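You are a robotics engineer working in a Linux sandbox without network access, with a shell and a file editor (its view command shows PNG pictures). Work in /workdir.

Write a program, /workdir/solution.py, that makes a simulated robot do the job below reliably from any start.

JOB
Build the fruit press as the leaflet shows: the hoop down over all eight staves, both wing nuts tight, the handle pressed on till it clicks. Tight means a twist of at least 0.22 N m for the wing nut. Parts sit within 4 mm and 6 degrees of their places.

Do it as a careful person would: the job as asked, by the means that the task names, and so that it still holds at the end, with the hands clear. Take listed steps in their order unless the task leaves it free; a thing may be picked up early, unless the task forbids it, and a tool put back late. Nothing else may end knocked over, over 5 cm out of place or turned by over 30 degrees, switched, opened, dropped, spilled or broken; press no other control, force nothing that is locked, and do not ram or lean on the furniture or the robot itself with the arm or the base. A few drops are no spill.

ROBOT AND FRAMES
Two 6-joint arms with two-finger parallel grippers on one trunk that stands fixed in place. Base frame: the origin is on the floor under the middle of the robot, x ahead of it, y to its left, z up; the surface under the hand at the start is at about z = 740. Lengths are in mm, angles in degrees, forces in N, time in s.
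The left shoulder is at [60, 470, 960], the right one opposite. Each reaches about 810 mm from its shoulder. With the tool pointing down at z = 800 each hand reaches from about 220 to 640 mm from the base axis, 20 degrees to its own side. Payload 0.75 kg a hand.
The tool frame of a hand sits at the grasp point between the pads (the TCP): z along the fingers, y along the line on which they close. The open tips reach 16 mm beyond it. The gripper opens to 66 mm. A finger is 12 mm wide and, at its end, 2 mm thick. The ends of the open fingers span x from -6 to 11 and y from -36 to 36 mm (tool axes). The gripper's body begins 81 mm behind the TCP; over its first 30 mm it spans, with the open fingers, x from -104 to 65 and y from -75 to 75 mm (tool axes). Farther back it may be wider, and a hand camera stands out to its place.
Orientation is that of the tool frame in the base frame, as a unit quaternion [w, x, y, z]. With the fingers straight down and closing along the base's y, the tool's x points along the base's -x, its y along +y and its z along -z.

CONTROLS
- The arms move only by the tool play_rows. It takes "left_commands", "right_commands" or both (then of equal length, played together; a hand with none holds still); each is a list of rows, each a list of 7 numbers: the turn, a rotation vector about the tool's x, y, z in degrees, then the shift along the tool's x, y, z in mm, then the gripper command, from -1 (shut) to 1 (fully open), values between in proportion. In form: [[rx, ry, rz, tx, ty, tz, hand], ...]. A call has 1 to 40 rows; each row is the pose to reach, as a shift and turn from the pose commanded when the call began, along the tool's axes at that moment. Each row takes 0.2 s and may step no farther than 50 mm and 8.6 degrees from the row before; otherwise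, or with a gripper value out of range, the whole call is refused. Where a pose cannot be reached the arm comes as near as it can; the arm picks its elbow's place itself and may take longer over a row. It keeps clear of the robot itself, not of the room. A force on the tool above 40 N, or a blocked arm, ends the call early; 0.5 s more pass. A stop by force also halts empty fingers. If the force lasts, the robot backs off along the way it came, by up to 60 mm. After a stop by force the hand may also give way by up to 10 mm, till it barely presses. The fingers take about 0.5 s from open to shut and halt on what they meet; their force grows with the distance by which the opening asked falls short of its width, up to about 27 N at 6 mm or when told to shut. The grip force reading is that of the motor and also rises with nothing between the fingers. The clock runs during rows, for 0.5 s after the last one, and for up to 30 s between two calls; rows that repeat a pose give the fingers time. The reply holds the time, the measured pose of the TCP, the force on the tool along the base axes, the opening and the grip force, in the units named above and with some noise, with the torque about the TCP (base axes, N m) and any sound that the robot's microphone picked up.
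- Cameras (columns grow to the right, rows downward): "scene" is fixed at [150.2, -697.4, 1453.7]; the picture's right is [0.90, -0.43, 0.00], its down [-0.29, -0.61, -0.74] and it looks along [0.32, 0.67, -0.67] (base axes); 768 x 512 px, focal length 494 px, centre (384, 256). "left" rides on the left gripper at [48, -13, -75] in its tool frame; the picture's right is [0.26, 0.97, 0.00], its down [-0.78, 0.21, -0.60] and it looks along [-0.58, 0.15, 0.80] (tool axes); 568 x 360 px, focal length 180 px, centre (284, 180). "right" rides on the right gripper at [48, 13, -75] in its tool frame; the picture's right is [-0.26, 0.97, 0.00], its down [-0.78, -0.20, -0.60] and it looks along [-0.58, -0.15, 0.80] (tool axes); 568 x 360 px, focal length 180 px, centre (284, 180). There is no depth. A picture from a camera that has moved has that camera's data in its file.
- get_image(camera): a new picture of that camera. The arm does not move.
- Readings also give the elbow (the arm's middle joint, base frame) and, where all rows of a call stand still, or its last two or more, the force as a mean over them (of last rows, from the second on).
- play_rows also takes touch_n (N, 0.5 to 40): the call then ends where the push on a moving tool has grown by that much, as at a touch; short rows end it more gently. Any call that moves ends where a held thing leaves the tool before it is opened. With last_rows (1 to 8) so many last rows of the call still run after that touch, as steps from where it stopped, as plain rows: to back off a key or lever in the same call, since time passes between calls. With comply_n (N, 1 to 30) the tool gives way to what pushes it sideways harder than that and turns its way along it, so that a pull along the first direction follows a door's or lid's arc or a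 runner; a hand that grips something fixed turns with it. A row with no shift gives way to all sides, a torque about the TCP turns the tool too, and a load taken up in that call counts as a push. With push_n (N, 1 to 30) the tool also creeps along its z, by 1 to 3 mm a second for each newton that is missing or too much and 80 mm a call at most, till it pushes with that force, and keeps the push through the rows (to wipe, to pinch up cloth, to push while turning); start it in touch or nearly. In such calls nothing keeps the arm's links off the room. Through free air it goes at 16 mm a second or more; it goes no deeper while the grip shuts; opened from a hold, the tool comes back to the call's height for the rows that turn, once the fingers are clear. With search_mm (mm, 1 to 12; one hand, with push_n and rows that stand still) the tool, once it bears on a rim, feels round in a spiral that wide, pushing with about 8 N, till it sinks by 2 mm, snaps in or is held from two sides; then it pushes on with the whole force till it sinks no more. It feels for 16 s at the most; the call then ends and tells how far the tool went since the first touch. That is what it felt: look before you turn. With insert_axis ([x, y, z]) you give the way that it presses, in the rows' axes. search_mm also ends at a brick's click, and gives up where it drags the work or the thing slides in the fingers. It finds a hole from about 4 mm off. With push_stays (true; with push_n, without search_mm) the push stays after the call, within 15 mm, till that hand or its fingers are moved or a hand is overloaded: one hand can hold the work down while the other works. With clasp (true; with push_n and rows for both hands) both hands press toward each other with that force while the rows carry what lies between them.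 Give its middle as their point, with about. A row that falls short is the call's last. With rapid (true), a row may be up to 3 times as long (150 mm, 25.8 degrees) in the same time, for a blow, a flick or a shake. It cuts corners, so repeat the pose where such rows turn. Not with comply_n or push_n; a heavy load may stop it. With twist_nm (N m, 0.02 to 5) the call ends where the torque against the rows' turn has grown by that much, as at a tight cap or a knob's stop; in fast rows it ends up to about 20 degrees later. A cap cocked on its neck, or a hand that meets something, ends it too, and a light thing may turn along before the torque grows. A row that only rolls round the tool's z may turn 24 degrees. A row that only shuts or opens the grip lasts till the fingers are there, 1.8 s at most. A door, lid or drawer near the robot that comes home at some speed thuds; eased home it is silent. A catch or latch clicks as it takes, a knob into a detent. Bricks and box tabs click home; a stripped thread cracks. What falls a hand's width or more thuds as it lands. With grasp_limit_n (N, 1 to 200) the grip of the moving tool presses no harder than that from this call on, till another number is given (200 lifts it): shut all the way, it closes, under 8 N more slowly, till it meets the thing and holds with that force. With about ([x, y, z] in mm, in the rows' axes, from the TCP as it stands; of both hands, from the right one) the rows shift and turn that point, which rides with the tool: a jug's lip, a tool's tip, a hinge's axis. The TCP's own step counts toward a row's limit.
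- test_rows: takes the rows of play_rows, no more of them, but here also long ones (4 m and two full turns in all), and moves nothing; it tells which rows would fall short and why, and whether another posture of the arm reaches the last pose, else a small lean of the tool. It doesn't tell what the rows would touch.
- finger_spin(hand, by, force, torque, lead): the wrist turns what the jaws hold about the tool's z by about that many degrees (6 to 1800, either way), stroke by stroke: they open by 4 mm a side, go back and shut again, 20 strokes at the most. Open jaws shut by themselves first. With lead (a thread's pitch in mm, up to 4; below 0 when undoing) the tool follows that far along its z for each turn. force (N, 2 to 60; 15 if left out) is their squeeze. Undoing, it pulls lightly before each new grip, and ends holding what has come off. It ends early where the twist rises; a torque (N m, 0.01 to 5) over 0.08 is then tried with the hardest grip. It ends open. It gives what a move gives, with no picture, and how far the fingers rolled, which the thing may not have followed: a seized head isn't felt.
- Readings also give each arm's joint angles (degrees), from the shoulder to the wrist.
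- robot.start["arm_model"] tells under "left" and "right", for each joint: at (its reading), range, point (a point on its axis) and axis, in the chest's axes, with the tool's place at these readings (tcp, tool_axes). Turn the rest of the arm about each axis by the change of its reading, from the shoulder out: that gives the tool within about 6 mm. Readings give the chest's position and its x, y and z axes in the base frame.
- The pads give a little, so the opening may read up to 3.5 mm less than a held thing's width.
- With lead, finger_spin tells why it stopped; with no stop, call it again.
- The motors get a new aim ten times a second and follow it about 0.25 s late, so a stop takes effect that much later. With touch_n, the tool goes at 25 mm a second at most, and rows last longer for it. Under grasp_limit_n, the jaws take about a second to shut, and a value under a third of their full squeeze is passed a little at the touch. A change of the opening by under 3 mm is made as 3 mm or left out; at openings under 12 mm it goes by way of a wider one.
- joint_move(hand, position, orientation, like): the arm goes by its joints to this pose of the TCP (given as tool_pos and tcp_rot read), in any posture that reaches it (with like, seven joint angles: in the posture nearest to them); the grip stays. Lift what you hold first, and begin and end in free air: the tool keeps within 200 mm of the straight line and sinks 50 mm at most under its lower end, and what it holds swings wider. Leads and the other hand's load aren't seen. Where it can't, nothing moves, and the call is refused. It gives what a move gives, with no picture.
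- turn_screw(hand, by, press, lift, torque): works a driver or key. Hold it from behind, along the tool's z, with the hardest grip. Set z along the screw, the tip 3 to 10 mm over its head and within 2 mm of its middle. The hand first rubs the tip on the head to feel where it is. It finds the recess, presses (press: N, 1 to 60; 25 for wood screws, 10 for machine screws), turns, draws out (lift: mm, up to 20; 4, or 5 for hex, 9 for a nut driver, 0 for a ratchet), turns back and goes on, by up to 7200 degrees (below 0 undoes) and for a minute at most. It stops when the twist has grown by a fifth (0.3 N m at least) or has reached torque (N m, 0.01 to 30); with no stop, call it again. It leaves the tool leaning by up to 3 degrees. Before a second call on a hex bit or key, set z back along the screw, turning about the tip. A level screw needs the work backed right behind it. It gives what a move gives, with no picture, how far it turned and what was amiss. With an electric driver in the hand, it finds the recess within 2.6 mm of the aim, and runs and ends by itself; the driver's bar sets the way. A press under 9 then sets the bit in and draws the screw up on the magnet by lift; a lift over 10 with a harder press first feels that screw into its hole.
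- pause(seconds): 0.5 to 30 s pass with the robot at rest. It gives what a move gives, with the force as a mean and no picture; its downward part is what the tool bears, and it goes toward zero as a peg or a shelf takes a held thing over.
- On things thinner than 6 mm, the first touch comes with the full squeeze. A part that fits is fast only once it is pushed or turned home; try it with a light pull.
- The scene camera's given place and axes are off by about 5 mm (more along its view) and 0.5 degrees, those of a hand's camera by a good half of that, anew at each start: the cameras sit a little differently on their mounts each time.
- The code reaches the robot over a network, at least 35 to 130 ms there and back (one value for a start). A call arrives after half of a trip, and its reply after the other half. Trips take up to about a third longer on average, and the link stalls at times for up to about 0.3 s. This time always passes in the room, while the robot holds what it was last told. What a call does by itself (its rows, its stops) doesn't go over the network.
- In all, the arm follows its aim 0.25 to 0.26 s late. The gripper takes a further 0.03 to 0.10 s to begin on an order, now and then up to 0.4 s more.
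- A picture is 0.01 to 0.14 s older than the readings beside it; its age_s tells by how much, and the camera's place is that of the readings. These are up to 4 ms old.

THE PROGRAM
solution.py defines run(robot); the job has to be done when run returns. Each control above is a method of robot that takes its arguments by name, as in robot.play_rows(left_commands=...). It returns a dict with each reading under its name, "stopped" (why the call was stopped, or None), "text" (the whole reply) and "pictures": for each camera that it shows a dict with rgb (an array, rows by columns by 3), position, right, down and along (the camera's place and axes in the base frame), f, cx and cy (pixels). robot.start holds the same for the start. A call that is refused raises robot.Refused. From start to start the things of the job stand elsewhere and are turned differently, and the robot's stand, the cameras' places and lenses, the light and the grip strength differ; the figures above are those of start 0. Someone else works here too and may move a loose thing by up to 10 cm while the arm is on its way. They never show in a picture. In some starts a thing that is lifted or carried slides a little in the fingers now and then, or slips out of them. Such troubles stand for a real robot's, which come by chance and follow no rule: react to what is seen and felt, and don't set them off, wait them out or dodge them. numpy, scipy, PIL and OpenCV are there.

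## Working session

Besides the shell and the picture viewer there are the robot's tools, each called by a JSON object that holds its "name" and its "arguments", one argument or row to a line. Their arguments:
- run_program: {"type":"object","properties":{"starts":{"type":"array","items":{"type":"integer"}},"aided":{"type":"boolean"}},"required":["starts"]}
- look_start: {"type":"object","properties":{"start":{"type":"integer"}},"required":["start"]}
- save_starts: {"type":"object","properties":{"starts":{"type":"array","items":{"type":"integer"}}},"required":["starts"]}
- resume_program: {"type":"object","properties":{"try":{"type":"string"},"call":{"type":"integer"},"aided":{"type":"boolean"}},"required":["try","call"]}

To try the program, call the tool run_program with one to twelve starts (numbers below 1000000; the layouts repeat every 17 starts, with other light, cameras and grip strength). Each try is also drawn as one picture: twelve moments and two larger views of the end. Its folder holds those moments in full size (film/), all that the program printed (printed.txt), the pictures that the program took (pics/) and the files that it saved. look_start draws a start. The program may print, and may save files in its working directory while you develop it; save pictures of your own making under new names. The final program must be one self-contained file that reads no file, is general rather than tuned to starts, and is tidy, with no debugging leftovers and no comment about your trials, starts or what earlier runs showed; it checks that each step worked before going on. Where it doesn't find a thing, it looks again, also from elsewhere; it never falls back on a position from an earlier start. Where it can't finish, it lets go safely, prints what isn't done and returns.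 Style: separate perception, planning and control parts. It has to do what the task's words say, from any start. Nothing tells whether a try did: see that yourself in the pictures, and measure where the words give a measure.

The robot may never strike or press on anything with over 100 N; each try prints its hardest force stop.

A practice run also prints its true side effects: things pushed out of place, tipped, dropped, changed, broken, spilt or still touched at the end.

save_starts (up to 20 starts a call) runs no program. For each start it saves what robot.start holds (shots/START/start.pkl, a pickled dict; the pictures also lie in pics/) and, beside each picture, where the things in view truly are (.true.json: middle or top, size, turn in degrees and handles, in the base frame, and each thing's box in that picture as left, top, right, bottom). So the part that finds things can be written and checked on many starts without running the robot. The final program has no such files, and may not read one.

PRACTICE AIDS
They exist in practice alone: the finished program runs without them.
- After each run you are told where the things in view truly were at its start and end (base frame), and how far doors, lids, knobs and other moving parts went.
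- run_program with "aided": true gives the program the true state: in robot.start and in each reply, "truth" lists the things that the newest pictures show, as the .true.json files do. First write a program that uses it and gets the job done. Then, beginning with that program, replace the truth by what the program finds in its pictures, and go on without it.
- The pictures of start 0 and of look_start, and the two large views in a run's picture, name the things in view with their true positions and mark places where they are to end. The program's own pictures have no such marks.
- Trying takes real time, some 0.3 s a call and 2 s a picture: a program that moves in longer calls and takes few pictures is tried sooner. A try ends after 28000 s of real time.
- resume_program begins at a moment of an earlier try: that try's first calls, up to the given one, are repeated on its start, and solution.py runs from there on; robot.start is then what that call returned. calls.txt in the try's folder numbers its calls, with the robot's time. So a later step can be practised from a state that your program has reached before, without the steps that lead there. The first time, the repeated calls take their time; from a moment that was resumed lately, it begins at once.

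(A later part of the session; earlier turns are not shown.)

```bash
cd /workdir; cat src/h_control.py src/j_job.py
```

```text
# =============================================================================
# Control: the arms, the grippers and the cameras
# =============================================================================

class Trouble(Exception):
    """A step did not go as it should."""


class Stopped(Trouble):
    """A move ended early."""


class Misplaced(Trouble):
    """A thing does not lie as the plan took it to."""


class Unfinished(Exception):
    """The job cannot be carried on."""


class OutOfReach(Unfinished):
    """No hand can bring a thing where it should go."""


def tool_of(reply, hand):
    w, x, y, z = reply[hand + "_tcp_rot"]
    return pose(Rotation.from_quat([x, y, z, w]).as_matrix(), reply[hand + "_tool_pos"])


def true_tool(hand, joints, errors):
    """Where the tool is at these readings, given the errors of the joints, the stand and the tool."""
    return shift(*errors[6:9]) @ forward(hand, joints + errors[:6]) @ shift(*errors[9:])


def lag_of(joints, way):
    """How far the aims lead the joints by weight and friction when these move up (1) or down (-1)."""
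    load = 0.0025 * (1.2 * UPPER_ARM * math.sin(math.radians(joints[1] + CRANK))
                     + 0.7 * FOREARM * math.sin(math.radians(joints[1] + joints[2])))
    return np.array([0, -0.3 - load, -0.35, 0, -0.15, 0]) + way * np.array([0.12, 0.85 * max(load - 0.3, 0.1), 0.25, 0, 0, 0.1])


class Arm:
    """One arm.  Poses are true ones, as far as the errors of its readings are known."""

    def __init__(self, robot, hand):
        self.robot, self.hand = robot, hand
        self.errors, self.trim, self.way = np.zeros(12), np.zeros(6), np.zeros(6)
        self.read(robot.start)
        self.aim = self.wanted = self.joints
        self.opening, self.load, self.adrift, self.heard = 66.0, None, False, ""
        self.grasp = self.held = self.mount = self.given_mount = None

    @property
    def tool(self):
        return true_tool(self.hand, self.joints, self.errors)

    @property
    def solid(self):
        """The gripper with what it holds."""
        blocks = gripper_blocks(self.hand, self.gap if self.load else self.opening)
        return Solid(blocks + [(placed(self.held, block), 0.0) for block in (self.load.shape.boxes if self.load else ())])

    @property
    def rolled(self):
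        """The aim of the last joint, counted about the tool's z."""
        return SENSE[self.hand] * self.aim[5]

    @property
    def touching(self):
        return self.force[2] > 7.5

    @property
    def gave_way(self):
        """Whether the arm is far from its aim and yet does not strain toward it: the robot has dropped the aim."""
        lag = norm((forward(self.hand, self.aim - lag_of(self.aim, 0)) - forward(self.hand, self.joints))[:3, 3])
        return lag > 35 and norm(self.force) < 0.2 * (lag - 15)

    def joints_for(self, tool):
        return inverse(self.hand, shift(*-self.errors[6:9]) @ tool @ shift(*-self.errors[9:])) - self.errors[:6]

    def lead_for(self, force):
        """How far the aims have to lead the joints for the fingertips to push with this force."""
        return jacobian(self.hand, self.joints, FINGERTIP)[:3].T @ force / STIFFNESS

    def read(self, reply):
        self.reply, self.joints = reply, inverse(self.hand, tool_of(reply, self.hand))
        self.gap = max(reply[self.hand + "_finger_gap"], 0.0)
        self.force = np.array(reply[self.hand + "_contact_force"])
        self.torque = reply[self.hand + "_wrist_torque"][2]

    def call(self, name, **arguments):
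        try:
            self.read(getattr(self.robot, name)(**arguments))
        except self.robot.Refused as refusal:
            raise Trouble(f"{name} was refused: {refusal}") from refusal
        self.heard += str(self.reply.get("heard", ""))
        return self.reply

    def jump(self, joints):
        """Goes to a posture by the robot's own joint move, after which its aim is known exactly."""
        tool = forward(self.hand, joints)
        x, y, z, w = Rotation.from_matrix(tool[:3, :3]).as_quat().tolist()
        self.call("joint_move", hand=self.hand, position=tool[:3, 3].tolist(), orientation=[w, x, y, z],
                  like=list(self.reply[self.hand + "_joint angles"]))
        self.aim, self.wanted, self.trim, self.adrift = joints, self.joints, np.zeros(6), False

    def play(self, aims, **options):
        """Runs through the aims, one a row."""
        while aims:
            start, rows = inv(forward(self.hand, self.aim)), []
            for aim in aims[:40]:
                change = twist(start @ forward(self.hand, aim))
                if rows and norm(change[3:]) > 172:
                    break
                rows.append([*change[3:].tolist(), *change[:3].tolist(), self.opening / 33.0 - 1])
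            reply = self.call("play_rows", **{self.hand + "_commands": rows}, **options)
            self.aim, aims = aims[len(rows) - 1], aims[len(rows):]
            if reply["stopped"] or "out of reach" in reply["text"] or self.gave_way:
                self.aim, self.wanted, self.trim, self.adrift = self.joints, self.joints, np.zeros(6), True
                raise Stopped(reply["stopped"] or "the arm fell short of a pose")

    def follow(self, postures, stride=36.0, **options):
        """Runs through the postures on straight lines of the joints."""
        aims, last = [], self.aim
        for posture in np.clip(postures, *AIM_RANGE.T):
            for count in itertools.count(1):
                leg = [last + (posture - last) * k / count for k in range(count + 1)]
                tools = [forward(self.hand, joints) for joints in leg]
                steps = np.array([twist(inv(a) @ b) for a, b in zip(tools, tools[1:])])
                if norm(steps[:, :3], axis=1).max() < stride and norm(steps[:, 3:], axis=1).max() < 8.2:
                    break
            aims, last = aims + leg[1:], posture
        self.play(aims, **options)

    def glide(self, postures):
        """Runs through postures at speed."""
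        self.trim = 0.5 * self.trim
        legs = zip([self.joints] + postures, postures)
        self.follow([end + self.trim + lag_of(end, np.sign(end - start)) for start, end in legs])
        self.way = np.sign(postures[-1] - ([self.joints] + postures)[-2])
        self.wanted = postures[-1]
        self.trim += 0.4 * (self.wanted - self.joints)

    def step(self, target, gain=0.6, stride=12.0, **options):
        """Goes straight to a pose; the aim leads by the joints' friction and by what they have lagged so far."""
        start = true_tool(self.hand, self.wanted, self.errors)
        count = int(norm(target[:3, 3] - start[:3, 3]) / 25) + 1
        line = [self.joints_for(between(start, target, k / count)) for k in range(count + 1)]
        way = np.where(np.abs(line[-1] - self.joints) > 0.12, np.sign(line[-1] - self.joints), self.way)
        line = line if (way != self.way)[:3].any() and norm(target[:3, 3] - start[:3, 3]) > 6 else line[1:]
        self.follow([joints + self.trim + lag_of(joints, way) for joints in line], stride, **options)
        self.wanted, self.way = line[-1], way
        self.trim = np.clip(self.trim + gain * (self.wanted - self.joints), -MOST_TRIM, MOST_TRIM)

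    def haul(self, target, force):
        """Goes slowly to a pose against a force.  The aim must not lead too far, or the arm counts as blocked."""
        inward = unit((SHOULDER[self.hand] - target[:3, 3]) * (1, 1, 0))
        across = np.cross(UP, inward) * (force @ np.cross(UP, inward))
        self.wanted = self.joints_for(target)
        for share in np.linspace(0, 1, 11):
            aim = self.wanted + self.lead_for(force - share * across) + lag_of(self.wanted, np.array([0, 1, 0, 0, 0, 0]))
            if norm((forward(self.hand, aim) - forward(self.hand, self.joints))[:3, 3]) < MOST_LAG:
                break
        self.follow([aim], stride=5)

    def miss(self, target, points=(FINGERTIP,)):
        """How far the worst of some points of the tool is from its place."""
        return max(apply(self.tool, points) - apply(target, points), key=norm)

    def settle(self, target, points=(FINGERTIP,), across=1.0, upward=2.0, tries=5):
        """Steps to a pose till some points of the tool are as near to their places as asked, or it touches."""
        for _ in range(tries):
            self.step(target)
            miss = self.miss(target, points)
            if self.touching or norm(miss[:2]) < across and abs(miss[2]) < upward:
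                break
        if norm(miss) > 18:
            self.adrift = True
            raise Trouble("the hand does not get to its place")

    def probe(self, start, target):
        """Goes from one pose to another by small steps, or till it touches."""
        count = int(norm((target - start)[:3, 3]) / 3.6) + 1
        for k in range(count):
            self.step(between(start, target, (k + 1) / count), gain=0.5)
            if self.touching:
                break

    def ease(self):
        """Aims where the arm is, so that it neither creeps nor presses."""
        self.wanted, self.trim, self.way = self.joints, np.zeros(6), np.zeros(6)
        self.follow([self.joints + lag_of(self.joints, self.way)])

    def grip(self, opening, **options):
        self.opening = float(np.clip(opening, 0, 66))
        self.play([self.aim] * 2, **options)
        return self.gap

    def roll(self, angle, stride, **options):
        """Turns the last joint alone."""
        count = math.ceil(abs(angle - self.rolled) / stride)
        self.play([np.r_[self.aim[:5], last] for last in np.linspace(self.aim[5], SENSE[self.hand] * angle, count + 1)[1:]],
                  **options)
        self.wanted = np.r_[self.wanted[:5], self.aim[5]]

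    def lift(self, height):
        tool = self.tool
        for step in (8, 18):
            self.step(shift(z=step) @ tool, stride=6)
        self.settle(shift(z=height) @ tool, across=8, upward=5, tries=3)

    def lower(self, tool, depth, points):
        """Goes down from a pose till it is that much lower, or firmly meets something."""
        for height in np.linspace(0, -depth, int(depth / 3.6) + 2)[1:]:
            target = shift(z=height) @ tool
            self.step(target, gain=0.5)
            if self.force[2] > 13 or self.miss(target, points)[2] > 6:
                return
        if self.miss(target, points)[2] > 2:
            self.step(target, gain=0.5)

    def release(self, opening):
        """Opens the fingers and draws them straight back."""
        self.ease()
        self.grip(opening)
        self.load, tool = None, self.tool
        self.step(tool @ shift(z=-22))
        self.step(tool @ shift(z=-55), stride=30)

    def withdraw(self):
        """Gets a little clear of the work: upward with a load, backward without."""
        self.ease()
        for length in (40, 20):
            tool = shift(z=length) @ self.tool if self.load else self.tool @ shift(z=-length)
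            if reachable(self.hand, tool):
                self.step(tool)
                break
        self.regain()

    def regain(self):
        """After a stop the robot's aim is known only roughly; in free air this makes it exact again."""
        if self.adrift:
            self.jump(self.joints + lag_of(self.joints, 0))

    def look(self):
        reply = self.robot.get_image(camera=self.hand)
        picture, self.heard = reply["pictures"][self.hand], self.heard + str(reply.get("heard", ""))
        self.joints = inverse(self.hand, camera_of(picture) @ inv(self.given_mount))
        view = View(picture, self.tool @ self.mount, self.tool, self.gap)
        view.hand, view.joints = self.hand, self.joints
        return view

    def find_mount(self):
        """Finds where the camera truly sits, from the fingers in its first picture."""
        view, tool = View(self.robot.start["pictures"][self.hand]), tool_of(self.robot.start, self.hand)
        self.given_mount = inv(tool) @ view.camera
        fit = Fit([view], jaws_shape(self.gap), tool, spread(tool, (2.5, 2.5, 4), 0.3, view.camera),
                  blurs=(10, 7, 5, 3, 2, 1, 1))
        self.mount = inv(fit.place) @ view.camera
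        return fit.support


STIFFNESS = np.array([1.35, 3.5, 2.8, 0.6, 0.8, 0.3])
AIM_RANGE = np.array([[-70, 110], [-75, 69.7], [CRANK + 6, 170], [-130, 130], [5, 125.5], [-174, 174]])
MOST_LAG = 74.0
MOST_TRIM = np.array([1.2, 2.2, 2.2, 2.5, 2.0, 2.0])


# =============================================================================
# The job's steps
# =============================================================================

class Job:
    """The steps of the leaflet, after those that bring the work within reach."""

    def __init__(self, robot):
        self.hands = Hands(robot)
        self.steps = [(self.find_parts, "finding the parts"), (self.lay_out_nuts, "laying out the nuts"),
                      (self.draw_foot, "drawing the foot near"), (self.fit_disc, "the strainer disc"),
                      (self.fit_staves, "the staves"), (self.fit_hoop, "the hoop"), (self.fit_head, "the head"),
                      (self.fit_nuts, "the wing nuts"), (self.fit_handle, "the handle")]

    def one(self, name):
        return self.hands.all(name)[0]

    def run(self):
        try:
            while self.steps:
                self.persist(self.steps[0][0])
                self.steps.pop(0)
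            print("The press is built.")
        except Unfinished as reason:
            print(f"Stopped, because {reason}. Not done: {', '.join(name for _, name in self.steps)}.")
        for arm in self.hands.arms.values():
            try:
                if arm.load:
                    self.hands.let_go(arm)
                self.hands.park(arm)
            except Trouble as trouble:
                print(f"The {arm.hand} hand stays where it is: {trouble}.")

    def persist(self, step):
        for _ in range(4):
            try:
                return step()
            except Trouble as trouble:
                print(f"Trying again: {trouble}.")
                self.hands.recover()
        raise Unfinished("a step failed four times")

    def find_parts(self):
        hands, middle = self.hands, np.array([480.0, 0.0, TABLE_Z + 130])
        for arm in hands.arms.values():
            arm.find_mount()
            arm.jump(inverse(arm.hand, parked(arm.hand)))
        hands.things, views = [], hands.survey()
        for doubts in ({"shifts": 5.0, "turns": 3.0}, {}):
            foot = find(KINDS["foot"], views, [], **doubts)
            errors = foot and calibrate(views, foot)
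        if not errors:
            raise Trouble("the foot is not seen well enough")
        for hand in HANDS:
            hands.arms[hand].errors = errors[hand]
        hands.things, hands.front = [foot], table_front(views)
        for name in ("rack", "head", "hoop", "handle", "nut", "nut", "disc"):
            thing = find(KINDS[name], views, hands.things) or hands.search(KINDS[name], hands.things, middle, views)
            hands.things.append(thing)
            for slot in slots(thing) if name == "rack" else ():
                hands.things.append(Thing(KINDS["stave"], slot[0].place))
                hands.things[-1].put(slot[0].place, thing, slot[0].entry)
        for thing in hands.things:
            thing.doubt = 2.0 if thing.seat else 6.0

    def put_aside(self, thing, sides, path):
        """Stands a thing off the foot's path, where one of these hands can take it; tells whether that could be done."""
        hands = self.hands
        places = [berth for hand in sides for group in handy_places(
            thing, hand, hands.others(thing), hands.front, UPRIGHT, swept(path)) for berth in group]
        try:
            hands.bring(thing, places)
        except OutOfReach:
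            return False
        return True

    def lay_out_nuts(self):
        """Stands one nut up on either side, while things can still be handed across the middle of the table."""
        path = [(*spot, yaw) for y in (-60, 40) for yaw in (60, 90, 120)
                for spot in np.linspace(planar(self.one("foot").place)[:2], (STATION[0], y), 5)]
        for hand, nut in zip(HANDS, sorted(self.hands.all("nut"), key=lambda nut: -nut.centre[1])):
            self.put_aside(nut, [hand], path)

    def draw_foot(self):
        """Draws the foot to where both its posts can be reached from above."""
        hands, foot, rack = self.hands, self.one("foot"), self.one("rack")
        fixed = [rack, *hands.all("stave")]
        for _ in range(10):
            plan = plan_draw(foot, fixed, hands.others(foot, *fixed), nearest_hand(rack.centre), hands.front)
            if not plan:
                return
            stance, path, in_the_way = plan
            for thing in in_the_way:
                sides = [nearest_hand(thing.centre)] if thing.name == "nut" else HANDS
                if not self.put_aside(thing, sides, [*path, STATION]):
                    fixed.append(thing)
            if not in_the_way:
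                hands.draw(foot, stance, path)

    def fit_disc(self):
        disc = self.one("disc")
        self.hands.bring(disc, berths(disc.kind, self.one("foot"), shift(z=FLOOR_Z), WALL_TOP - FLOOR_Z))

    def fit_staves(self):
        """Fills every other pocket first, the far ones before the near ones."""
        hands, foot = self.hands, self.one("foot")
        shoulder = SHOULDER[nearest_hand(self.one("rack").centre)]
        ring = pockets(foot)
        for k in sorted(range(8), key=lambda k: (k % 2, -norm(ring[k][0].place[:3, 3] - shoulder))):
            def effort(stave):
                holds = all_holds(stave.kind)
                cost = plan_transfer(stave, ring[k], list, hands.others(stave), holds, holds, np.inf)[0]
                return min(cost, 100) - norm(stave.centre - shoulder) / 40

            if not any(ring[k][0].holds(stave) for stave in hands.all("stave")):
                loose = [stave for stave in hands.all("stave") if stave.seat is not foot]
                hands.bring(min(loose, key=effort), ring[k])

    def fit_hoop(self):
        foot = self.one("foot")
        self.hands.bring(self.one("hoop"), [Berth(foot, rot_z(22.5) @ same @ shift(z=HOOP_Z), 15) for same in turns(8)])

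    def fit_head(self):
        """Holds the head so that the hand's camera sees both posts."""
        head = self.one("head")
        posts = berths(head.kind, self.one("foot"), shift(z=SHOULDER_Z - BAR_LOW), POST_TOP - SHOULDER_Z)
        self.hands.bring(head, posts, all_holds(head.kind, lambda grasp: grasp.name == "along" and 0 <= grasp.lean <= 30))

    def fit_nuts(self):
        hands, foot = self.hands, self.one("foot")
        upright = next(grasp for grasp in KINDS["nut"].grasps if grasp.lean == 0)
        for x in (POST_X, -POST_X):
            post = [Berth(foot, shift(x, 0, POST_TOP - 5) @ same, 5) for same in turns(18)]
            hand = nearest_hand(post[0].place[:3, 3])
            nut = min(hands.all("nut"), key=lambda nut: (not post[0].holds(nut), nut.seat is foot,
                                                         norm(nut.centre - SHOULDER[hand])))
            if not post[0].holds(nut):
                hands.bring(nut, post, {(hand, upright): 0.0})
            if not nut.fast:
                hands.travel(hands.arms[hand], outward(hand, nut.place[:3, 3] + 45 * UP, roll=-75))
                hands.screw(hands.arms[hand], nut, self.one("head"))

    def fit_handle(self):
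        hands, handle, head = self.hands, self.one("handle"), self.one("head")
        if handle.seat is not head:
            for arm in hands.arms.values():
                arm.heard = ""
            hands.bring(handle, berths(handle.kind, head, shift(z=PEG_TOP - 14), 14),
                        all_holds(handle.kind, lambda grasp: grasp.name == "hub"))
        if not hands.clicked:
            hands.press(handle)


def run(robot):
    Job(robot).run()
```

```bash
cd /workdir; cat src/i_hands.py
```

```text
class Hands:
    """Takes and leaves things with either arm, and keeps track of where they are."""

    def __init__(self, robot):
        self.arms = {hand: Arm(robot, hand) for hand in HANDS}
        self.things, self.front = [], 270.0

    def all(self, name):
        return [thing for thing in self.things if thing.name == name]

    def others(self, *things):
        return [item for item in self.things if item not in things]

    def riders(self, thing):
        """All that sits on a thing."""
        return [rider for item in self.things if item.seat is thing for rider in [item, *self.riders(item)]]

    def relocate(self, thing, place, doubt):
        change = place @ inv(thing.place)
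        for item in [thing, *self.riders(thing)]:
            item.place = change @ item.place
        thing.doubt = doubt

    def observe(self, view, thing, arm, **doubts):
        """Corrects a thing's place from a view, if that shows it; to bear out its place takes less than to move it."""
        fit, rest = track_resting(view, thing, nearby(thing, self.others(arm.load)), **doubts)
        moved = norm(apply(fit.place, thing.shape.centre) - thing.centre) > 3 or thing.doubt > 2
        shown = fit.shows(thing.kind.faint if moved else 0.3)
        if shown:
            thing.rest = rest
            self.relocate(thing, fit.place, 1.5)
        return shown

    def park(self, arm):
        if norm(twist(inv(arm.tool) @ parked(arm.hand))) > 40:
            self.go(arm, parked(arm.hand))

    def travel(self, arm, target):
        self.park(self.arms[other(arm.hand)])
        self.go(arm, target)

    def go(self, arm, target):
        arm.regain()
        start, goal, cloud = inverse(arm.hand, arm.tool), inverse(arm.hand, target), cloud_of(self.others(arm.load))
        for widening in (0.12, 0.04, 0.0):
            route = plan_route(arm.hand, start, goal, arm.solid, cloud, widening)
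            if route:
                return arm.glide([arm.joints_for(forward(arm.hand, joints)) for joints in route])
        raise Trouble("there is no clear way")

    def views_from(self, hand, tools):
        for tool in tools:
            self.travel(self.arms[hand], tool)
            yield self.arms[hand].look()

    def survey(self):
        return [view for hand in HANDS for view in self.views_from(hand, survey_poses(hand))]

    def views_round(self, hand, spot):
        return self.views_from(hand, lookouts(hand, spot, cloud_of(self.others(self.arms[hand].load))))

    def search(self, kind, known, spot, views):
        """Looks for a part near a spot, then all over the table."""
        for hand in sorted(HANDS, key=lambda hand: norm(spot - SHOULDER[hand])):
            views += self.views_round(hand, spot)
            found = views and find(kind, views, known)
            if found:
                return found
        found = find(kind, views + self.survey(), known)
        if not found:
            raise Unfinished(f"the {kind.name} is nowhere to be seen")
        return found

    def refind(self, thing):
        """Looks for a lost thing: where it was, in the berths that it may have dropped into, and on the table."""
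        spot = np.array([*thing.centre[:2], TABLE_Z + 0.6 * thing.shape.vertices[:, 2].max()])
        known, hand = self.others(thing, *self.riders(thing)), nearest_hand(spot)
        views = list(self.views_round(hand, spot))
        hunches = [(confirm(twin, views, known), twin) for twin in thing.hunches()]
        support, found = max(hunches, key=lambda pair: pair[0])
        if support < 0.55:
            found = self.search(thing.kind, known, spot, views)
        same = min(thing.kind.symmetry, key=lambda same: norm(turn_of(inv(found.place @ same) @ thing.place)))
        self.relocate(thing, found.place @ same, 2.0 if found.seat else 5.0)
        thing.rest, thing.seat, thing.entry, thing.lost = found.rest @ same, found.seat, found.entry, False

    def approach(self, thing, stance):
        """Brings the open fingers round a thing, looking at it on the way."""
        arm, grasp = self.arms[stance.hand], stance.grasp
        same = min(thing.kind.symmetry, key=lambda same: norm(turn_of(inv(thing.place @ same) @ stance.place)))
        thing.place, thing.rest = thing.place @ same, thing.rest @ same

        def tool_at(back):
            return thing.place @ grasp.approach @ shift(z=-back)

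        arm.opening = stance.opening
        self.travel(arm, tool_at(55))
        for back in (55, 25):
            if back < 55:
                arm.settle(tool_at(back), across=2.5, upward=5, tries=2)
            view = arm.look()
            seat_shown = not thing.seat or self.observe(view, thing.seat, arm)
            if not self.observe(view, thing, arm):
                for item in [thing] if seat_shown else [thing, thing.seat]:
                    item.lost = True
                raise Trouble(f"the {thing.name} is not where it was")
            change = twist(inv(stance.place @ grasp.approach) @ tool_at(0))
            if norm(change[:3]) > 20 or norm(change[3:]) > 14:
                raise Misplaced(f"the {thing.name} lies otherwise than it seemed")
        arm.settle(tool_at(10), across=2.0, upward=4, tries=3)
        arm.probe(tool_at(10), tool_at(0))
        if not arm.touching:
            arm.settle(tool_at(0), across=1.5, upward=1.5, tries=4)
        if norm(arm.miss(tool_at(0))) > 4.5:
            thing.doubt = 6.0
            raise Trouble(f"the fingers do not get round the {thing.name}")

    def grasp(self, thing, stance):
        arm, grasp = self.arms[stance.hand], stance.grasp
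        self.approach(thing, stance)
        arm.ease()
        if abs(arm.grip(0) - grasp.width) > grasp.give:
            thing.doubt = 8.0
            arm.release(stance.opening)
            raise Trouble(f"the fingers did not get the {thing.name}")
        arm.load, arm.grasp = thing, grasp
        arm.held = inv(grasp.tool) if grasp.skew else inv(arm.tool) @ thing.place

    def take(self, thing, stance):
        arm = self.arms[stance.hand]
        self.grasp(thing, stance)
        thing.seat, thing.entry, thing.berths = None, 0.0, [stance.berth]
        arm.lift(stance.berth.lift)

    def sight(self, arm, view, slacks):
        """Finds how the held thing sits in the fingers, as it may have slid."""
        arm.load.place = view.tool @ arm.held
        fit = track_held(view, arm.load, arm.held, nearby(arm.load, self.things), slacks)
        if fit.shows(0.36):
            arm.held = inv(view.tool) @ fit.place

    def inspect(self, arm, goal):
        """Looks at the held thing here, and again where it stands out well on the way to a goal."""
        view = arm.look()
        self.sight(arm, view, (1, 3))
        self.travel(arm, plain_pose(view, arm.load, arm.held, goal @ inv(arm.held), arm.solid,
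                                    self.others(arm.load), self.front))
        self.sight(arm, arm.look(), (1, 3))

    def aim(self, arm, base):
        """Looks at the base that the held thing is to go on, and at that thing; tells whether the base shows."""
        view = arm.look()
        rest = copy.copy(view)
        rest.hidden = view.hidden | view.covered([(arm.load.shape, view.tool @ arm.held)], 3)
        shown = base is None or self.observe(rest, base, arm)
        self.sight(arm, view, (0.12, 1, 3))
        return shown

    def enter(self, arm, stance, nudge):
        """Lowers the held thing till it stands or the base guides it; tells whether it got so far."""
        berth, lips = stance.berth, arm.load.kind.lips

        def place_at(height):
            return shift(z=height) @ berth.place @ nudge @ stance.tilt

        self.inspect(arm, place_at(berth.lift))
        if norm(twist(inv(arm.tool @ arm.held) @ place_at(berth.lift))) > 15:
            self.travel(arm, place_at(berth.lift) @ inv(arm.held))
        shown = False
        for height, across in ((9, 1.5), (4, 0.9)):
            shown |= self.aim(arm, berth.base)
            arm.settle(place_at(berth.entry + height) @ inv(arm.held), apply(arm.held, lips), across, 2.5, 4)
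        if not shown:
            berth.base.lost = True
            raise Trouble(f"the {berth.base.name} is not where it was")
        if not berth.entry:
            arm.probe(place_at(4) @ inv(arm.held), place_at(-7) @ inv(arm.held))
            return True
        arm.lower(place_at(berth.entry + 4) @ inv(arm.held), berth.entry + 5, apply(arm.held, lips))
        self.aim(arm, berth.base)
        misses = apply(arm.tool @ arm.held, lips) - apply(berth.place, lips)
        return misses[:, 2].max() < max(0.55 * berth.entry, 3.2) and norm(misses[:, :2], axis=1).max() < 5

    def leave(self, stance):
        """Sets the held thing down at a berth and lets go; where it does not go in, tries again a little to one side."""
        arm, berth = self.arms[stance.hand], stance.berth
        thing = arm.load
        thing.berths.append(berth)
        twists = [rot_z(0.8), rot_z(-0.8)] if len(thing.kind.lips) > 1 else []
        for nudge in [UPRIGHT, UPRIGHT, *twists, *(shift(*side[:2, 0] * 1.5) for side in turns(4))]:
            if self.enter(arm, stance, nudge):
                thing.put(berth.place, berth.base, berth.entry)
                arm.release(stance.opening)
                return self.check(arm, thing)
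            arm.ease()
            arm.lift(max(20, berth.lift - (arm.tool @ arm.held - berth.place)[2, 3]))
        raise Trouble(f"the {thing.name} does not go in")

    def check(self, arm, thing):
        """Makes sure by sight that a thing sits where it was left."""
        askew = []
        for view in itertools.chain([arm.look()], self.views_round(arm.hand, thing.centre)):
            if thing.seat:
                self.observe(view, thing.seat, arm)
            else:
                thing.doubt = max(thing.doubt, 4.0)
            fit, rest = track_resting(view, thing, nearby(thing, self.things), shifts=2.5, turns=2.0)
            if fit.shows(thing.kind.faint) and not thing.seat:
                thing.rest = rest
                self.relocate(thing, fit.place, 2.0)
                return self.relocate(thing, thing.levelled(), 2.0)
            if fit.shows(thing.kind.faint) and sits_alike(thing, fit.place):
                return None
            if fit.shows(thing.kind.faint + 0.1):
                askew.append(fit)
            if len(askew) > 1:
                break
        if askew:
            thing.put(max(askew, key=lambda fit: fit.support).place, None, thing.entry)
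        thing.lost = not askew
        raise Trouble(f"the {thing.name} does not sit as it should")

    def stops(self, thing):
        """Berths at which a thing may wait on its way, in groups."""
        if thing.name == "stave":
            return [group for group in pockets(*self.all("foot")) + slots(*self.all("rack"))
                    if not any(group[0].holds(stave) for stave in self.all("stave"))]
        return [group for hand in HANDS for rest in thing.kind.rests[:2]
                for group in handy_places(thing, hand, self.others(thing), self.front, rest)]

    def bring(self, thing, targets, last_holds=None):
        """Brings a thing to one of some berths, by way of stops where no one grasp serves both ends."""
        holds = all_holds(thing.kind)
        last_holds, content = last_holds or holds, 14.0
        for _ in range(10):
            _, start, end = plan_transfer(thing, targets, lambda: self.stops(thing), self.others(thing),
                                          last_holds, holds, content)
            if not start:
                raise OutOfReach(f"the {thing.name} cannot be brought to its place")
            try:
                self.take(thing, start)
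                self.leave(end)
                if end.berth in targets:
                    return
                content += 15
            except Trouble as trouble:
                print(f"Trying again: {trouble}.")
                for costs in () if thing.lost or isinstance(trouble, Misplaced) else (holds, last_holds):
                    for hand, grasp in costs:
                        costs[hand, grasp] += (hand == start.hand) * ((grasp is start.grasp) + (grasp.name == start.grasp.name))
                self.recover()
        raise Unfinished(f"the {thing.name} could not be put in its place")

    def set_down(self, arm):
        """Frees a hand by leaving its thing at the nearest stop."""
        thing = arm.load
        thing.place = arm.tool @ arm.held
        grasp = copy.copy(arm.grasp)
        grasp.tool = inv(arm.held)
        errand = Errand(thing.kind, sum(self.stops(thing), []), cloud_of(self.others(thing)), {(arm.hand, grasp): 0})
        if not errand.ends:
            raise Unfinished(f"there is no place for the {thing.name}")
        self.leave(errand.ends[0])

    def recover(self):
        """After trouble: empties the hands, draws them back, and finds what is lost."""
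        for _ in range(3):
            try:
                for arm in self.arms.values():
                    if arm.load and arm.gap < 3:
                        arm.load.place, arm.load.lost, arm.load = arm.tool @ arm.held, True, None
                    if norm(arm.tool[:3, 3] - parked(arm.hand)[:3, 3]) > 40:
                        arm.withdraw()
                    if arm.load:
                        self.set_down(arm)
                for thing in self.things:
                    if thing.lost:
                        self.refind(thing)
                return
            except Trouble as trouble:
                print(f"Trying again: {trouble}.")
        raise Unfinished("the hands could not be freed")

    def let_go(self, arm):
        """The last resort: lowers what a hand holds onto whatever lies below, and opens."""
        lowest = apply(arm.tool @ arm.held, arm.load.shape.vertices)[:, 2].min()
        arm.ease()
        arm.probe(arm.tool, shift(z=TABLE_Z - lowest - 5) @ arm.tool)
        arm.release(min(arm.gap + 20, 66))

    def draw(self, foot, stance, path):
        """Draws the foot by its rim toward the end of a path, as far as it and the hand have room."""
        arm, around = self.arms[stance.hand], cloud_of(self.others(foot))
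        distances = distance_map(around)
        self.grasp(foot, stance)
        arm.load = None
        end = apply(on_table(*path[-1]) @ stance.grasp.tool, FINGERTIP)
        end[2] = apply(arm.tool, FINGERTIP)[2]
        course, pull, stalls = unit(end - apply(arm.tool, FINGERTIP)), 10.0, 0
        least_room = min(foot_room(planar(foot.place), distances) - 4, 10)
        while stalls < 6 and foot_room(planar(foot.place), distances) > least_room:
            here, tool = apply(arm.tool, FINGERTIP), foot.levelled() @ stance.grasp.tool
            way, length = unit((end - here) * (1, 1, 0)), min((end - here) @ course, 15)
            tool = shift(*np.r_[(here + way * length)[:2], end[2]] - apply(tool, FINGERTIP)) @ tool
            if length < 4 or not has_room(stance, tool @ inv(stance.grasp.tool), around, 2):
                break
            try:
                arm.haul(tool, pull * way - np.clip(1.5 * (here[2] - end[2]), 0, 5) * UP)
            except Stopped:
                foot.doubt = 10.0
                break
            advance = (apply(arm.tool, FINGERTIP) - here) @ way
            pull += min(3.0 if advance < 2 else 0.3 * (0.6 * length - advance), 35 - norm(arm.force))
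            stalls += advance < 2
            self.relocate(foot, arm.tool @ arm.held, 3.0)
            self.observe(arm.look(), foot, arm, turns=2.0)
            arm.held = inv(arm.tool) @ foot.place
        arm.haul(arm.tool, np.zeros(3))
        arm.release(stance.opening)
        self.check(arm, foot)

    def straddle(self, arm, nut):
        """Turns the open hand back, then sets the half-shut fingers on either side of the nut's wings."""
        arm.grip(66)
        arm.roll(-75, 22)
        view = arm.look()
        for nut.doubt in (nut.doubt, 4.0):
            fit = track_spun(view, nut)
            if fit.shows(0.5):
                break
        nut.lost = not fit.shows(0.42)
        if nut.lost:
            raise Trouble("the nut is not on its post")
        nut.place, nut.doubt = fit.place, 0.7
        askew = wrap(heading((inv(arm.tool) @ nut.place)[:2, 0]), 180)
        if abs(askew) > 30:
            arm.roll(arm.rolled + askew, 22)
        level = swing(arm.tool[:3, 2], -UP) @ pose(arm.tool[:3, :3])
        arm.settle(shift(*nut.place[:3, 3] + 22.5 * UP) @ level, [(0, 0, 16)], across=2, upward=2, tries=6)
        arm.grip(23)

    def stroke(self, arm, frictions):
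        """Turns a straddled nut by half a turn, or till it is tight; tells whether it is."""
        with contextlib.suppress(Stopped):
            arm.roll(150, 5.7, twist_nm=0.12)
            frictions.append(arm.torque)
            return False
        wanted = np.median(frictions or [0.1]) + TIGHT
        while arm.torque < wanted and arm.rolled < 165:
            with contextlib.suppress(Stopped):
                arm.roll(arm.rolled + 1.5, 1.5)
        tight, slack = arm.torque >= wanted, arm.rolled - 14
        for _ in range(2):
            with contextlib.suppress(Stopped):
                arm.roll(slack, 3.5)
        return tight

    def screw(self, arm, nut, head):
        """Runs a nut down onto the head's bar and tightens it."""
        frictions, nut.doubt = [], 2.5
        for _ in range(24):
            self.straddle(arm, nut)
            if self.stroke(arm, frictions):
                break
        else:
            raise Trouble("the nut does not come tight")
        arm.grip(66)
        arm.withdraw()
        view, nut.doubt = arm.look(), 2.0
        nut.place = track_spun(view, nut).place
        if self.observe(view, head, arm, shifts=2.5) and apply(inv(head.place), nut.place[:3, 3])[2] > BAR_TOP + 3.5:
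            raise Trouble("the nut is stuck above the bar")
        nut.fast = True

    def press(self, handle):
        """Presses the handle home with a fingertip on either side of its hub, harder and harder till it clicks."""
        hand, local = pressing_stance(handle)
        arm, aside = self.arms[hand], 0.0

        def tool_at(height):
            return handle.place @ shift(aside, 0, height) @ local

        arm.opening = 40.0
        self.travel(arm, tool_at(25))
        for aside in (0, -2, 2, -4, 4):
            self.observe(arm.look(), handle.seat, arm, shifts=2.5)
            arm.settle(tool_at(12))
            self.observe(arm.look(), handle.seat, arm)
            arm.settle(tool_at(4))
            arm.probe(tool_at(4), tool_at(-4))
            touch = arm.tool
            with contextlib.suppress(Stopped):
                for force in range(3, 37, 3):
                    sunk = (touch - arm.tool)[2, 3]
                    if self.clicked or sunk > 8:
                        break
                    arm.haul(shift(z=-sunk) @ touch, -force * UP)
            arm.withdraw()
            if self.clicked:
                return
        raise Trouble("the handle has not clicked")

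    @property
    def clicked(self):
        return any("snap" in arm.heard for arm in self.arms.values())


TIGHT = 0.35
```

```bash
cd /workdir; cat dev/devtools.py; cat dev/build.sh dev/ed.py; cat dev/ck.py dev/show.py dev/hist.py dev/dry.py
```

```text
import pickle, time, os, glob, re
np.set_printoptions(precision=1, suppress=True, linewidth=200)
exec(open('/workdir/dev/world.py').read())
class Spy:
    """Wraps the robot: logs every call, keeps the newest truth."""
    def __init__(s, robot):
        global SPY; SPY=s
        s.r=robot; s.start=robot.start; s.Refused=robot.Refused; s.truth=robot.start.get('truth'); s.n=0; s.out=open('log.txt','w')
    def __getattr__(s, name):
        def f(**k):
            r=getattr(s.r,name)(**k); s.n+=1
            if 'truth' in r: s.truth=r['truth']
            extra=[l for l in r['text'].split('\n') if not re.match(r'(left|right)_|chest|t:|taken|(left|right) joints allow|stops so far|every row is in reach$',l)]
            keys=[k for k in r if not re.match(r'(left|right)[_ ]|chest|t$|text|stopped|pictures|truth|taken|stops so far',k)]
            if extra or keys: log('   #',name,extra,{k:r[k] for k in keys})
            return r
        return f
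def log(*a): _print(SPY.n,*[round(float(x),2) if isinstance(x,(float,np.floating)) else x for x in a],file=SPY.out,flush=True)
_print=print
def print(*a): log('!!',*a); _print(SPY.n,*a,flush=True)
def keep(view,name,**k):
    ok,png=cv2.imencode('.png',view.rgb.astype(np.uint8))
    pickle.dump(dict(png=png,camera=view.camera,tool=view.tool,gap=view.gap,f=view.f,middle=view.middle,hand=view.hand,joints=view.joints,truth=SPY.truth,**k),open(name+'.view','wb'))
def shape_name(s): return [k for k in KINDS if s in(KINDS[k].shape,KINDS[k].fitted)][0]
def tr(name,near):
    L=sorted([t for t in SPY.truth or [] if NAMES.get(t['name'])==name],key=lambda t:norm(t['centre']-near))[:1]
    return [(t['centre'],t['yaw'],t['tilt']) for t in L]
QUIET=[0]
def wrapf(owner,name,before=None,after=None,quiet=False):
    f=owner[name] if isinstance(owner,dict) else getattr(owner,name)
    def g(*a,**k):
        if before: before(*a,**k)
        QUIET[0]+=quiet
        try: r=f(*a,**k)
        finally: QUIET[0]-=quiet
        if after: after(r,*a,**k)
        return r
    if isinstance(owner,dict): owner[name]=g
    else: setattr(owner,name,g)
G=globals()
def a_track(f,view,thing,others,*a,**k):
    if QUIET[0]: return
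    log('track',thing.name,f.support,int(f.seen),'moved',apply(f.place,thing.shape.centre)-thing.centre,turn_of(f.place@inv(thing.place)))
    keep(view,f'{SPY.n:04d}_{thing.name}',kind=thing.name,prior=thing.place,rest=thing.rest,doubt=thing.doubt,place=f.place,others=[(shape_name(s),p) for s,p in others],hidden=np.packbits(view.hidden))
def a_held(f,view,thing,held,others,slacks):
    log('held',thing.name,f.support,int(f.seen),'slack',slacks[0],'lips moved',(apply(inv(view.tool)@f.place,thing.kind.lips)-apply(held,thing.kind.lips))[0],turn_of(inv(view.tool)@f.place@inv(held)),'at',apply(f.place,thing.shape.centre),tr(thing.name,thing.centre))
    keep(view,f'{SPY.n:04d}_held_{thing.name}',kind=thing.name,prior=view.tool@held,place=f.place,others=[(shape_name(s),p) for s,p in others])
def a_spun(f,view,nut,*a):
    log('spun',f.support,f.place[:3,3],heading(f.place[:2,0]),tr('nut',nut.centre)); keep(view,f'{SPY.n:04d}_spun',kind='nut',prior=nut.place,place=f.place,others=[])
def a_find(t,kind,views,things,**k):
    log('find',kind.name,len(views),t and (t.centre,round(heading(t.place[:2,0])),round(angle_between(t.place[:3,2],UP)),tr(kind.name,t.centre)))
    for v in views:
        if not hasattr(v,'kept'): v.kept=1; keep(v,f'{v.n:04d}_look')
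def a_look(v,*a): v.n=SPY.n
wrapf(G,'track',after=a_track); wrapf(G,'track_held',after=a_held); wrapf(G,'track_spun',after=a_spun); wrapf(G,'find',after=a_find,quiet=True)
wrapf(G,'calibrate',after=lambda e,*a:log('errors',e),quiet=True); wrapf(Arm,'look',after=a_look)
def a_step(r,arm,target,*a,**k):
    p=apply(arm.held,arm.load.kind.lips) if arm.load else [FINGERTIP]
    log('  step to',apply(target,p).mean(0),'miss',arm.miss(target,p),'F',arm.force,'gap',arm.gap)
wrapf(Arm,'step',after=a_step)
wrapf(Arm,'grip',after=lambda r,arm,o,**k:log('  grip',o,r))
wrapf(Arm,'roll',after=lambda r,arm,*a,**k:log('  roll',arm.rolled,SENSE[arm.hand]*arm.joints[5],'T',arm.torque,'F',arm.force,'z',apply(arm.tool,(0,0,16))))
wrapf(Arm,'haul',after=lambda r,arm,t,f:log('  haul',f,arm.force,apply(arm.tool,FINGERTIP)))
wrapf(Hands,'grasp',before=lambda H,t,s:log('== GRASP',t.name,s.hand,s.grasp.name,s.grasp.lean,s.grasp.skew,'cost',s.cost,'open',s.opening,t.centre))
wrapf(Hands,'leave',before=lambda H,s:log('== LEAVE',s.berth.base and s.berth.base.name,'cost',s.cost,'open',s.opening,s.place[:3,3]))
def a_check(r,H,arm,t): log('== LEFT',t.name,t.centre,round(heading(t.place[:2,0])),tr(t.name,t.centre),'foot',tr('foot',t.centre))
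wrapf(Hands,'check',after=a_check)
def save(J):
    H=J.hands; T=H.things
    things=[{**{k:v for k,v in t.__dict__.items() if k not in('kind','shape','seat','berths')},'seat':T.index(t.seat) if t.seat else None} for t in T]
    arms={h:{k:v for k,v in a.__dict__.items() if k not in('robot','load','grasp','reply')} for h,a in H.arms.items()}
    pickle.dump(dict(things=things,arms=arms,front=H.front,steps=len(J.steps),n=SPY.n),open(f'ckpt_{SPY.n}.pkl','wb')); log('checkpoint')
wrapf(G,'plan_transfer',before=lambda *a:(save(JOB) if SPY.n!=getattr(JOB,'saved',0) and not any(x.load for x in JOB.hands.arms.values()) else 0,setattr(JOB,'saved',SPY.n)))
wrapf(Job,'persist',before=lambda J,step:(log('===== STEP',step.__name__),J.hands.things and save(J)))
wrapf(Hands,'enter',after=lambda r,H,arm,s,n:r or log('== NOT IN',arm.load.name,apply(arm.tool@arm.held,arm.load.kind.lips)-apply(s.berth.place,arm.load.kind.lips)))
wrapf(Hands,'press',before=lambda *a:save(JOB),after=lambda r,H,t:log('pressed',t.place[:3,3],t.seat.place[:3,3],tr('handle',t.centre),tr('head',t.centre)))
wrapf(Hands,'screw',before=lambda *a:save(JOB)); wrapf(Hands,'draw',before=lambda *a:save(JOB))
def run(robot):
    global JOB
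    robot=Spy(robot)
    if robot.start.get('t',9)<1: JOB=Job(robot)
    else:
        d=pickle.load(open('/workdir/runs/'+open('/workdir/dev/resume.txt').read().strip(),'rb')); SPY.n=d['n']
        Arm.__init__=lambda s,r,h:s.__dict__.update(d['arms'][h],robot=r,load=None,grasp=None)
        JOB=Job(robot); H=JOB.hands; H.front=d['front']; JOB.steps=JOB.steps[-d['steps']:]
        H.things=[Thing(KINDS[t['name']],t['place']) for t in d['things']]
        for t,p in zip(H.things,d['things']): t.__dict__.update(p); t.seat=None if p['seat'] is None else H.things[p['seat']]
    t0=time.process_time()
    try: JOB.run()
    finally: log('cpu',time.process_time()-t0)
#!/bin/bash
# build.sh [extra files...] -> solution.py
cd /workdir; cat src/*.py "$@" > solution.py; python3 -c "import ast;ast.parse(open('solution.py').read())" && wc -l solution.py
def sub(f,a,b):
    if '/' not in f and not f.endswith('.py'): f=f'/workdir/src/{f}.py'
    s=open(f).read(); assert s.count(a)>=1,(f,a); open(f,'w').write(s.replace(a,b,1))
from calib import *
exec(open("/workdir/dev/world.py").read())
def rundir(r): return f'/workdir/runs/{r}' if os.path.isdir(f'/workdir/runs/{r}') else sorted(glob.glob(f'/workdir/runs/{r}*'))[-1]
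def things_at(run,n):
    fs=[f for f in glob.glob(rundir(run)+'/ckpt_*.pkl') if int(f.split('_')[-1][:-4])<=n]
    d=pickle.load(open(max(fs,key=lambda f:int(f.split('_')[-1][:-4])),'rb'))
    T=[Thing(KINDS[t['name']],t['place']) for t in d['things']]
    for t,p in zip(T,d['things']): t.__dict__.update(p); t.seat=None if p['seat'] is None else T[p['seat']]
    return T
def one(T,name): return [t for t in T if t.name==name][0]
def views(run,pat):
    for f in sorted(glob.glob(f'{rundir(run)}/{pat}.view')):
        v=loadview(f); v.n=int(os.path.basename(f)[:4]); v.name=os.path.basename(f)[:-5]
        if 'hidden' in v.d: v.hidden=np.unpackbits(v.d['hidden'])[:v.hidden.size].reshape(v.size)
        yield v
"""show.py run cols pattern... : overlays of saved fits"""
from calib import *
def rundir(r): return f'/workdir/runs/{r}' if os.path.isdir(f'/workdir/runs/{r}') else sorted(glob.glob(f'/workdir/runs/{r}*'))[-1]
if __name__=='__main__':
    d=rundir(sys.argv[1]); cols=int(sys.argv[2]); ims=[]
    for pat in sys.argv[3:]:
        full=pat.endswith('!'); pat=pat.rstrip('!')
        for f in sorted(glob.glob(f'{d}/{pat}*.view')):
            v=loadview(f); D=v.d
            if 'hidden' in D: v.hidden=np.unpackbits(D['hidden'])[:v.hidden.size].reshape(v.size)
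            W=1500//cols
            im=draw(v,[(KINDS[D['kind']].shape,D['place'])] if 'kind' in D else [],others=[(KINDS[k].shape,p) for k,p in D.get('others',[])],maxw=(W,W*.75),pad=25,box=(0,0,v.size[1],v.size[0]) if full else None)
            cv2.putText(im,os.path.basename(f)[:-5],(3,14),0,.5,(255,255,0),1); ims.append(im)
    tile(ims,cols)
"""hist.py run name : changes of the true places"""
from ck import *
run,name=sys.argv[1:3]; seen=[]
for f in sorted(glob.glob(f'{rundir(run)}/*.view')):
    d=pickle.load(open(f,'rb'))
    for t in d['truth'] or []:
        if NAMES.get(t['name'])==name and not any(norm(np.array(t['centre'])-c)<4 and abs(t['tilt']-k)<4 for c,k in seen):
            seen.append((np.array(t['centre']),t['tilt'])); print(os.path.basename(f),t['centre'],t['yaw'],t['tilt'])
"""Plan-only dry run: dry.py starts..."""
exec(open('calib.py').read())
exec(open('world.py').read())
FRONT={0:216,1:216,2:222,3:202,4:262,5:262,6:212,7:266,8:222}
class DryArm:
    solid=Arm.solid
    def __init__(s,robot,h): s.hand=h; s.tool=parked(h); s.load=None; s.opening=s.gap=66
    def joints_for(s,t): return inverse(s.hand,t)
    def glide(s,r): s.tool=forward(s.hand,r[-1])
    def withdraw(s): pass
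    def regain(s): pass
Arm=DryArm
OUT=[]
def take(self,t,st):
    a=self.arms[st.hand]; a.opening=st.opening; t.place=st.place; self.travel(a,st.tools[3]); a.tool=st.tools[1]; a.load=t; OUT.append(f'skew{st.grasp.skew}') if st.grasp.skew else 0; a.grasp=st.grasp; a.held=inv(st.grasp.tool); a.gap=st.grasp.width; t.seat=None; self.c=st.cost
def leave(self,st):
    a=self.arms[st.hand]; t=a.load; self.travel(a,st.tools[1]); t.put(st.place,st.berth.base,st.berth.entry); a.load=None; a.tool=st.tools[3]; a.opening=st.opening
    OUT.append(f"{t.name[:4]}:{st.hand[0]}{st.grasp.name[0]}{st.grasp.lean}({self.c:.0f},{st.cost:.0f})"+(f'r{max(stretch(st.hand,x) for x in st.tools):.0f}' if t.name=='handle' else '')+('' if st.berth.base else f'@{t.centre[0]:.0f},{t.centre[1]:.0f}'))
def draw_(self,foot,st,path):
    a=self.arms[st.hand]; a.opening=st.opening; self.travel(a,st.tools[3]); foot.place=on_table(*path[-1]+RNG.normal(size=3)*(4,4,4)); a.tool=foot.place@st.grasp.tool@shift(z=-55); OUT.append(f'draw:{st.hand[0]}{planar(foot.place).round().astype(int).tolist()}')
Hands.take,Hands.leave,Hands.draw=take,leave,draw_
def screw(self,a,n,h): OUT.append(f'screw{stretch(a.hand,a.tool):.0f}')
Hands.screw=screw; Hands.press=lambda *a:None; Hands.clicked=True
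_go=Hands.go
def go(self,arm,target):
    try: _go(self,arm,target)
    except Trouble:
        cl=cloud_of(self.others(arm.load)); sol=gripper_solid(arm.hand,round(arm.opening))
        print('noway',arm.hand,arm.load and arm.load.name,OUT[-1],[(T[:3,3],inverse(arm.hand,T),sol.clearance(T,cl,30),arm_clearance(arm.hand,inverse(arm.hand,T),sol,cl,30)) for T in (arm.tool,target)]); raise
Hands.go=go
def world(s):
    W=world_from_truth(truth(s%17)); rack=[t for t in W if t.name=='rack'][0]; W=[t for t in W if t.name!='stave']
    for g in slots(rack): t=Thing(KINDS['stave'],g[0].place); t.put(g[0].place,rack,g[0].entry); W.append(t)
    return W
if __name__=='__main__':
  for s in map(int,sys.argv[1:]):
    RNG=np.random.default_rng(s); J=Job(None); J.hands.things=world(s); J.hands.front=FRONT.get(s%17,240); J.steps.pop(0); OUT.clear(); t0=time.time(); J.run()
    print(s,' '.join(OUT),round(time.time()-t0),flush=True)
```

```bash
cd /workdir/runs; grep -n "!!\|== \|=====\|find \|grip" 041_start24/log.txt | awk -F: '{ $1=""; print }' | awk '$1>700 || $1<130' | cut -c1-220 | head -90
```

```text
 0 ===== STEP find_parts
 27 find foot 12 (array([522.3, -68. , 845.5]), 98, 0, [([494.0, -58.0, 845.0], -85.0, 0)])
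 27 find foot 12 (array([519.9, -48.1, 845.5]), 96, 0, [([494.0, -58.0, 845.0], -85.0, 0)])
 27 find rack 12 (array([563.5, 215.5, 753. ]), 92, 0, [([559.0, 207.0, 753.0], -89.0, 0)])
 27 find head 12 (array([ 641. , -341.7,  800.5]), 112, 0, [([626.0, -346.0, 800.0], 112.0, 0)])
 27 find hoop 12 (array([ 438.7, -455.2,  749. ]), 0, 0, [([419.0, -459.0, 749.0], 48.0, 0)])
 27 find handle 12 (array([383.7, 249.8, 751.5]), 49, 0, [([377.0, 241.0, 751.0], 48.0, 0)])
 27 find nut 12 (array([428.5, 142.2, 749.1]), 28, 90, [([419.0, 134.0, 749.0], 27.0, 90)])
 27 find nut 12 (array([ 704.2, -118.8,  749.1]), 174, 90, [([692.0, -129.0, 749.0], 171.0, 90)])
 27 find disc 12 (array([ 421.3, -256.7,  753. ]), 8, 0, [([408.0, -269.0, 753.0], 130.0, 0)])
 27 ===== STEP lay_out_nuts
 27 == GRASP nut left body 10 0 cost 0.69 open 39 [428.5 142.2 749.1]
 39   grip 0 12.6
 42 == LEAVE None cost 20.26 open 39 [381.4 109.1 749.1]
 55   grip 39 39.2
 58 == LEFT nut [379.  144.6 749. ] 178 [([374.0, 138.0, 749.0], 176.0, 90)] foot [([494.0, -58.0, 845.0], -85.0, 0)]
 58 == GRASP nut left rolled 75 0.0 cost 5.02 open 48 [379.  144.6 749. ]
 69   grip 0 40.3
 72 == LEAVE None cost 7.19 open 65 [425. 360. 740.]
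 90   grip 65 65.1
 93 == LEFT nut [427.4 359.4 751. ] 110 [([426.0, 352.0, 751.0], -70.0, 0)] foot [([494.0, -58.0, 845.0], -85.0, 0)]
 93 ===== STEP draw_foot
 93 == GRASP foot left rim 10 0.0 cost 7.81 open 13 [518.1 -48.6 845.5]
 106   grip 0 6.7
 704   grip 23 22.6
 707   grip 66 65.9
 713   grip 23 22.9
 716   grip 66 65.5
 722   grip 23 23.3
 725   grip 66 65.9
 730   grip 23 22.9
 733   grip 66 65.9
 738   grip 23 22.6
 741   grip 66 65.9
 746   grip 23 22.9
 749   grip 66 65.9
 754   grip 23 22.6
 757   grip 66 65.9
 762   grip 23 23.3
 765   grip 66 65.9
 770   grip 23 22.6
 778   grip 66 65.5
 782 == GRASP nut right wing -45 40 cost 11.77 open 55 [ 704.2 -118.8  749.1]
 794   grip 0 34.0
 796   grip 55 54.8
 798 !! Trying again  the fingers did not get the nut.
 799 == GRASP nut right wing 50 20 cost 9.99 open 43 [ 700.6 -124.4  748.1]
 801 !! Trying again  the nut lies otherwise than it seemed.
 803 !! Stopped, because the nut cannot be brought to its place. Not done  the wing nuts, the handle.
```

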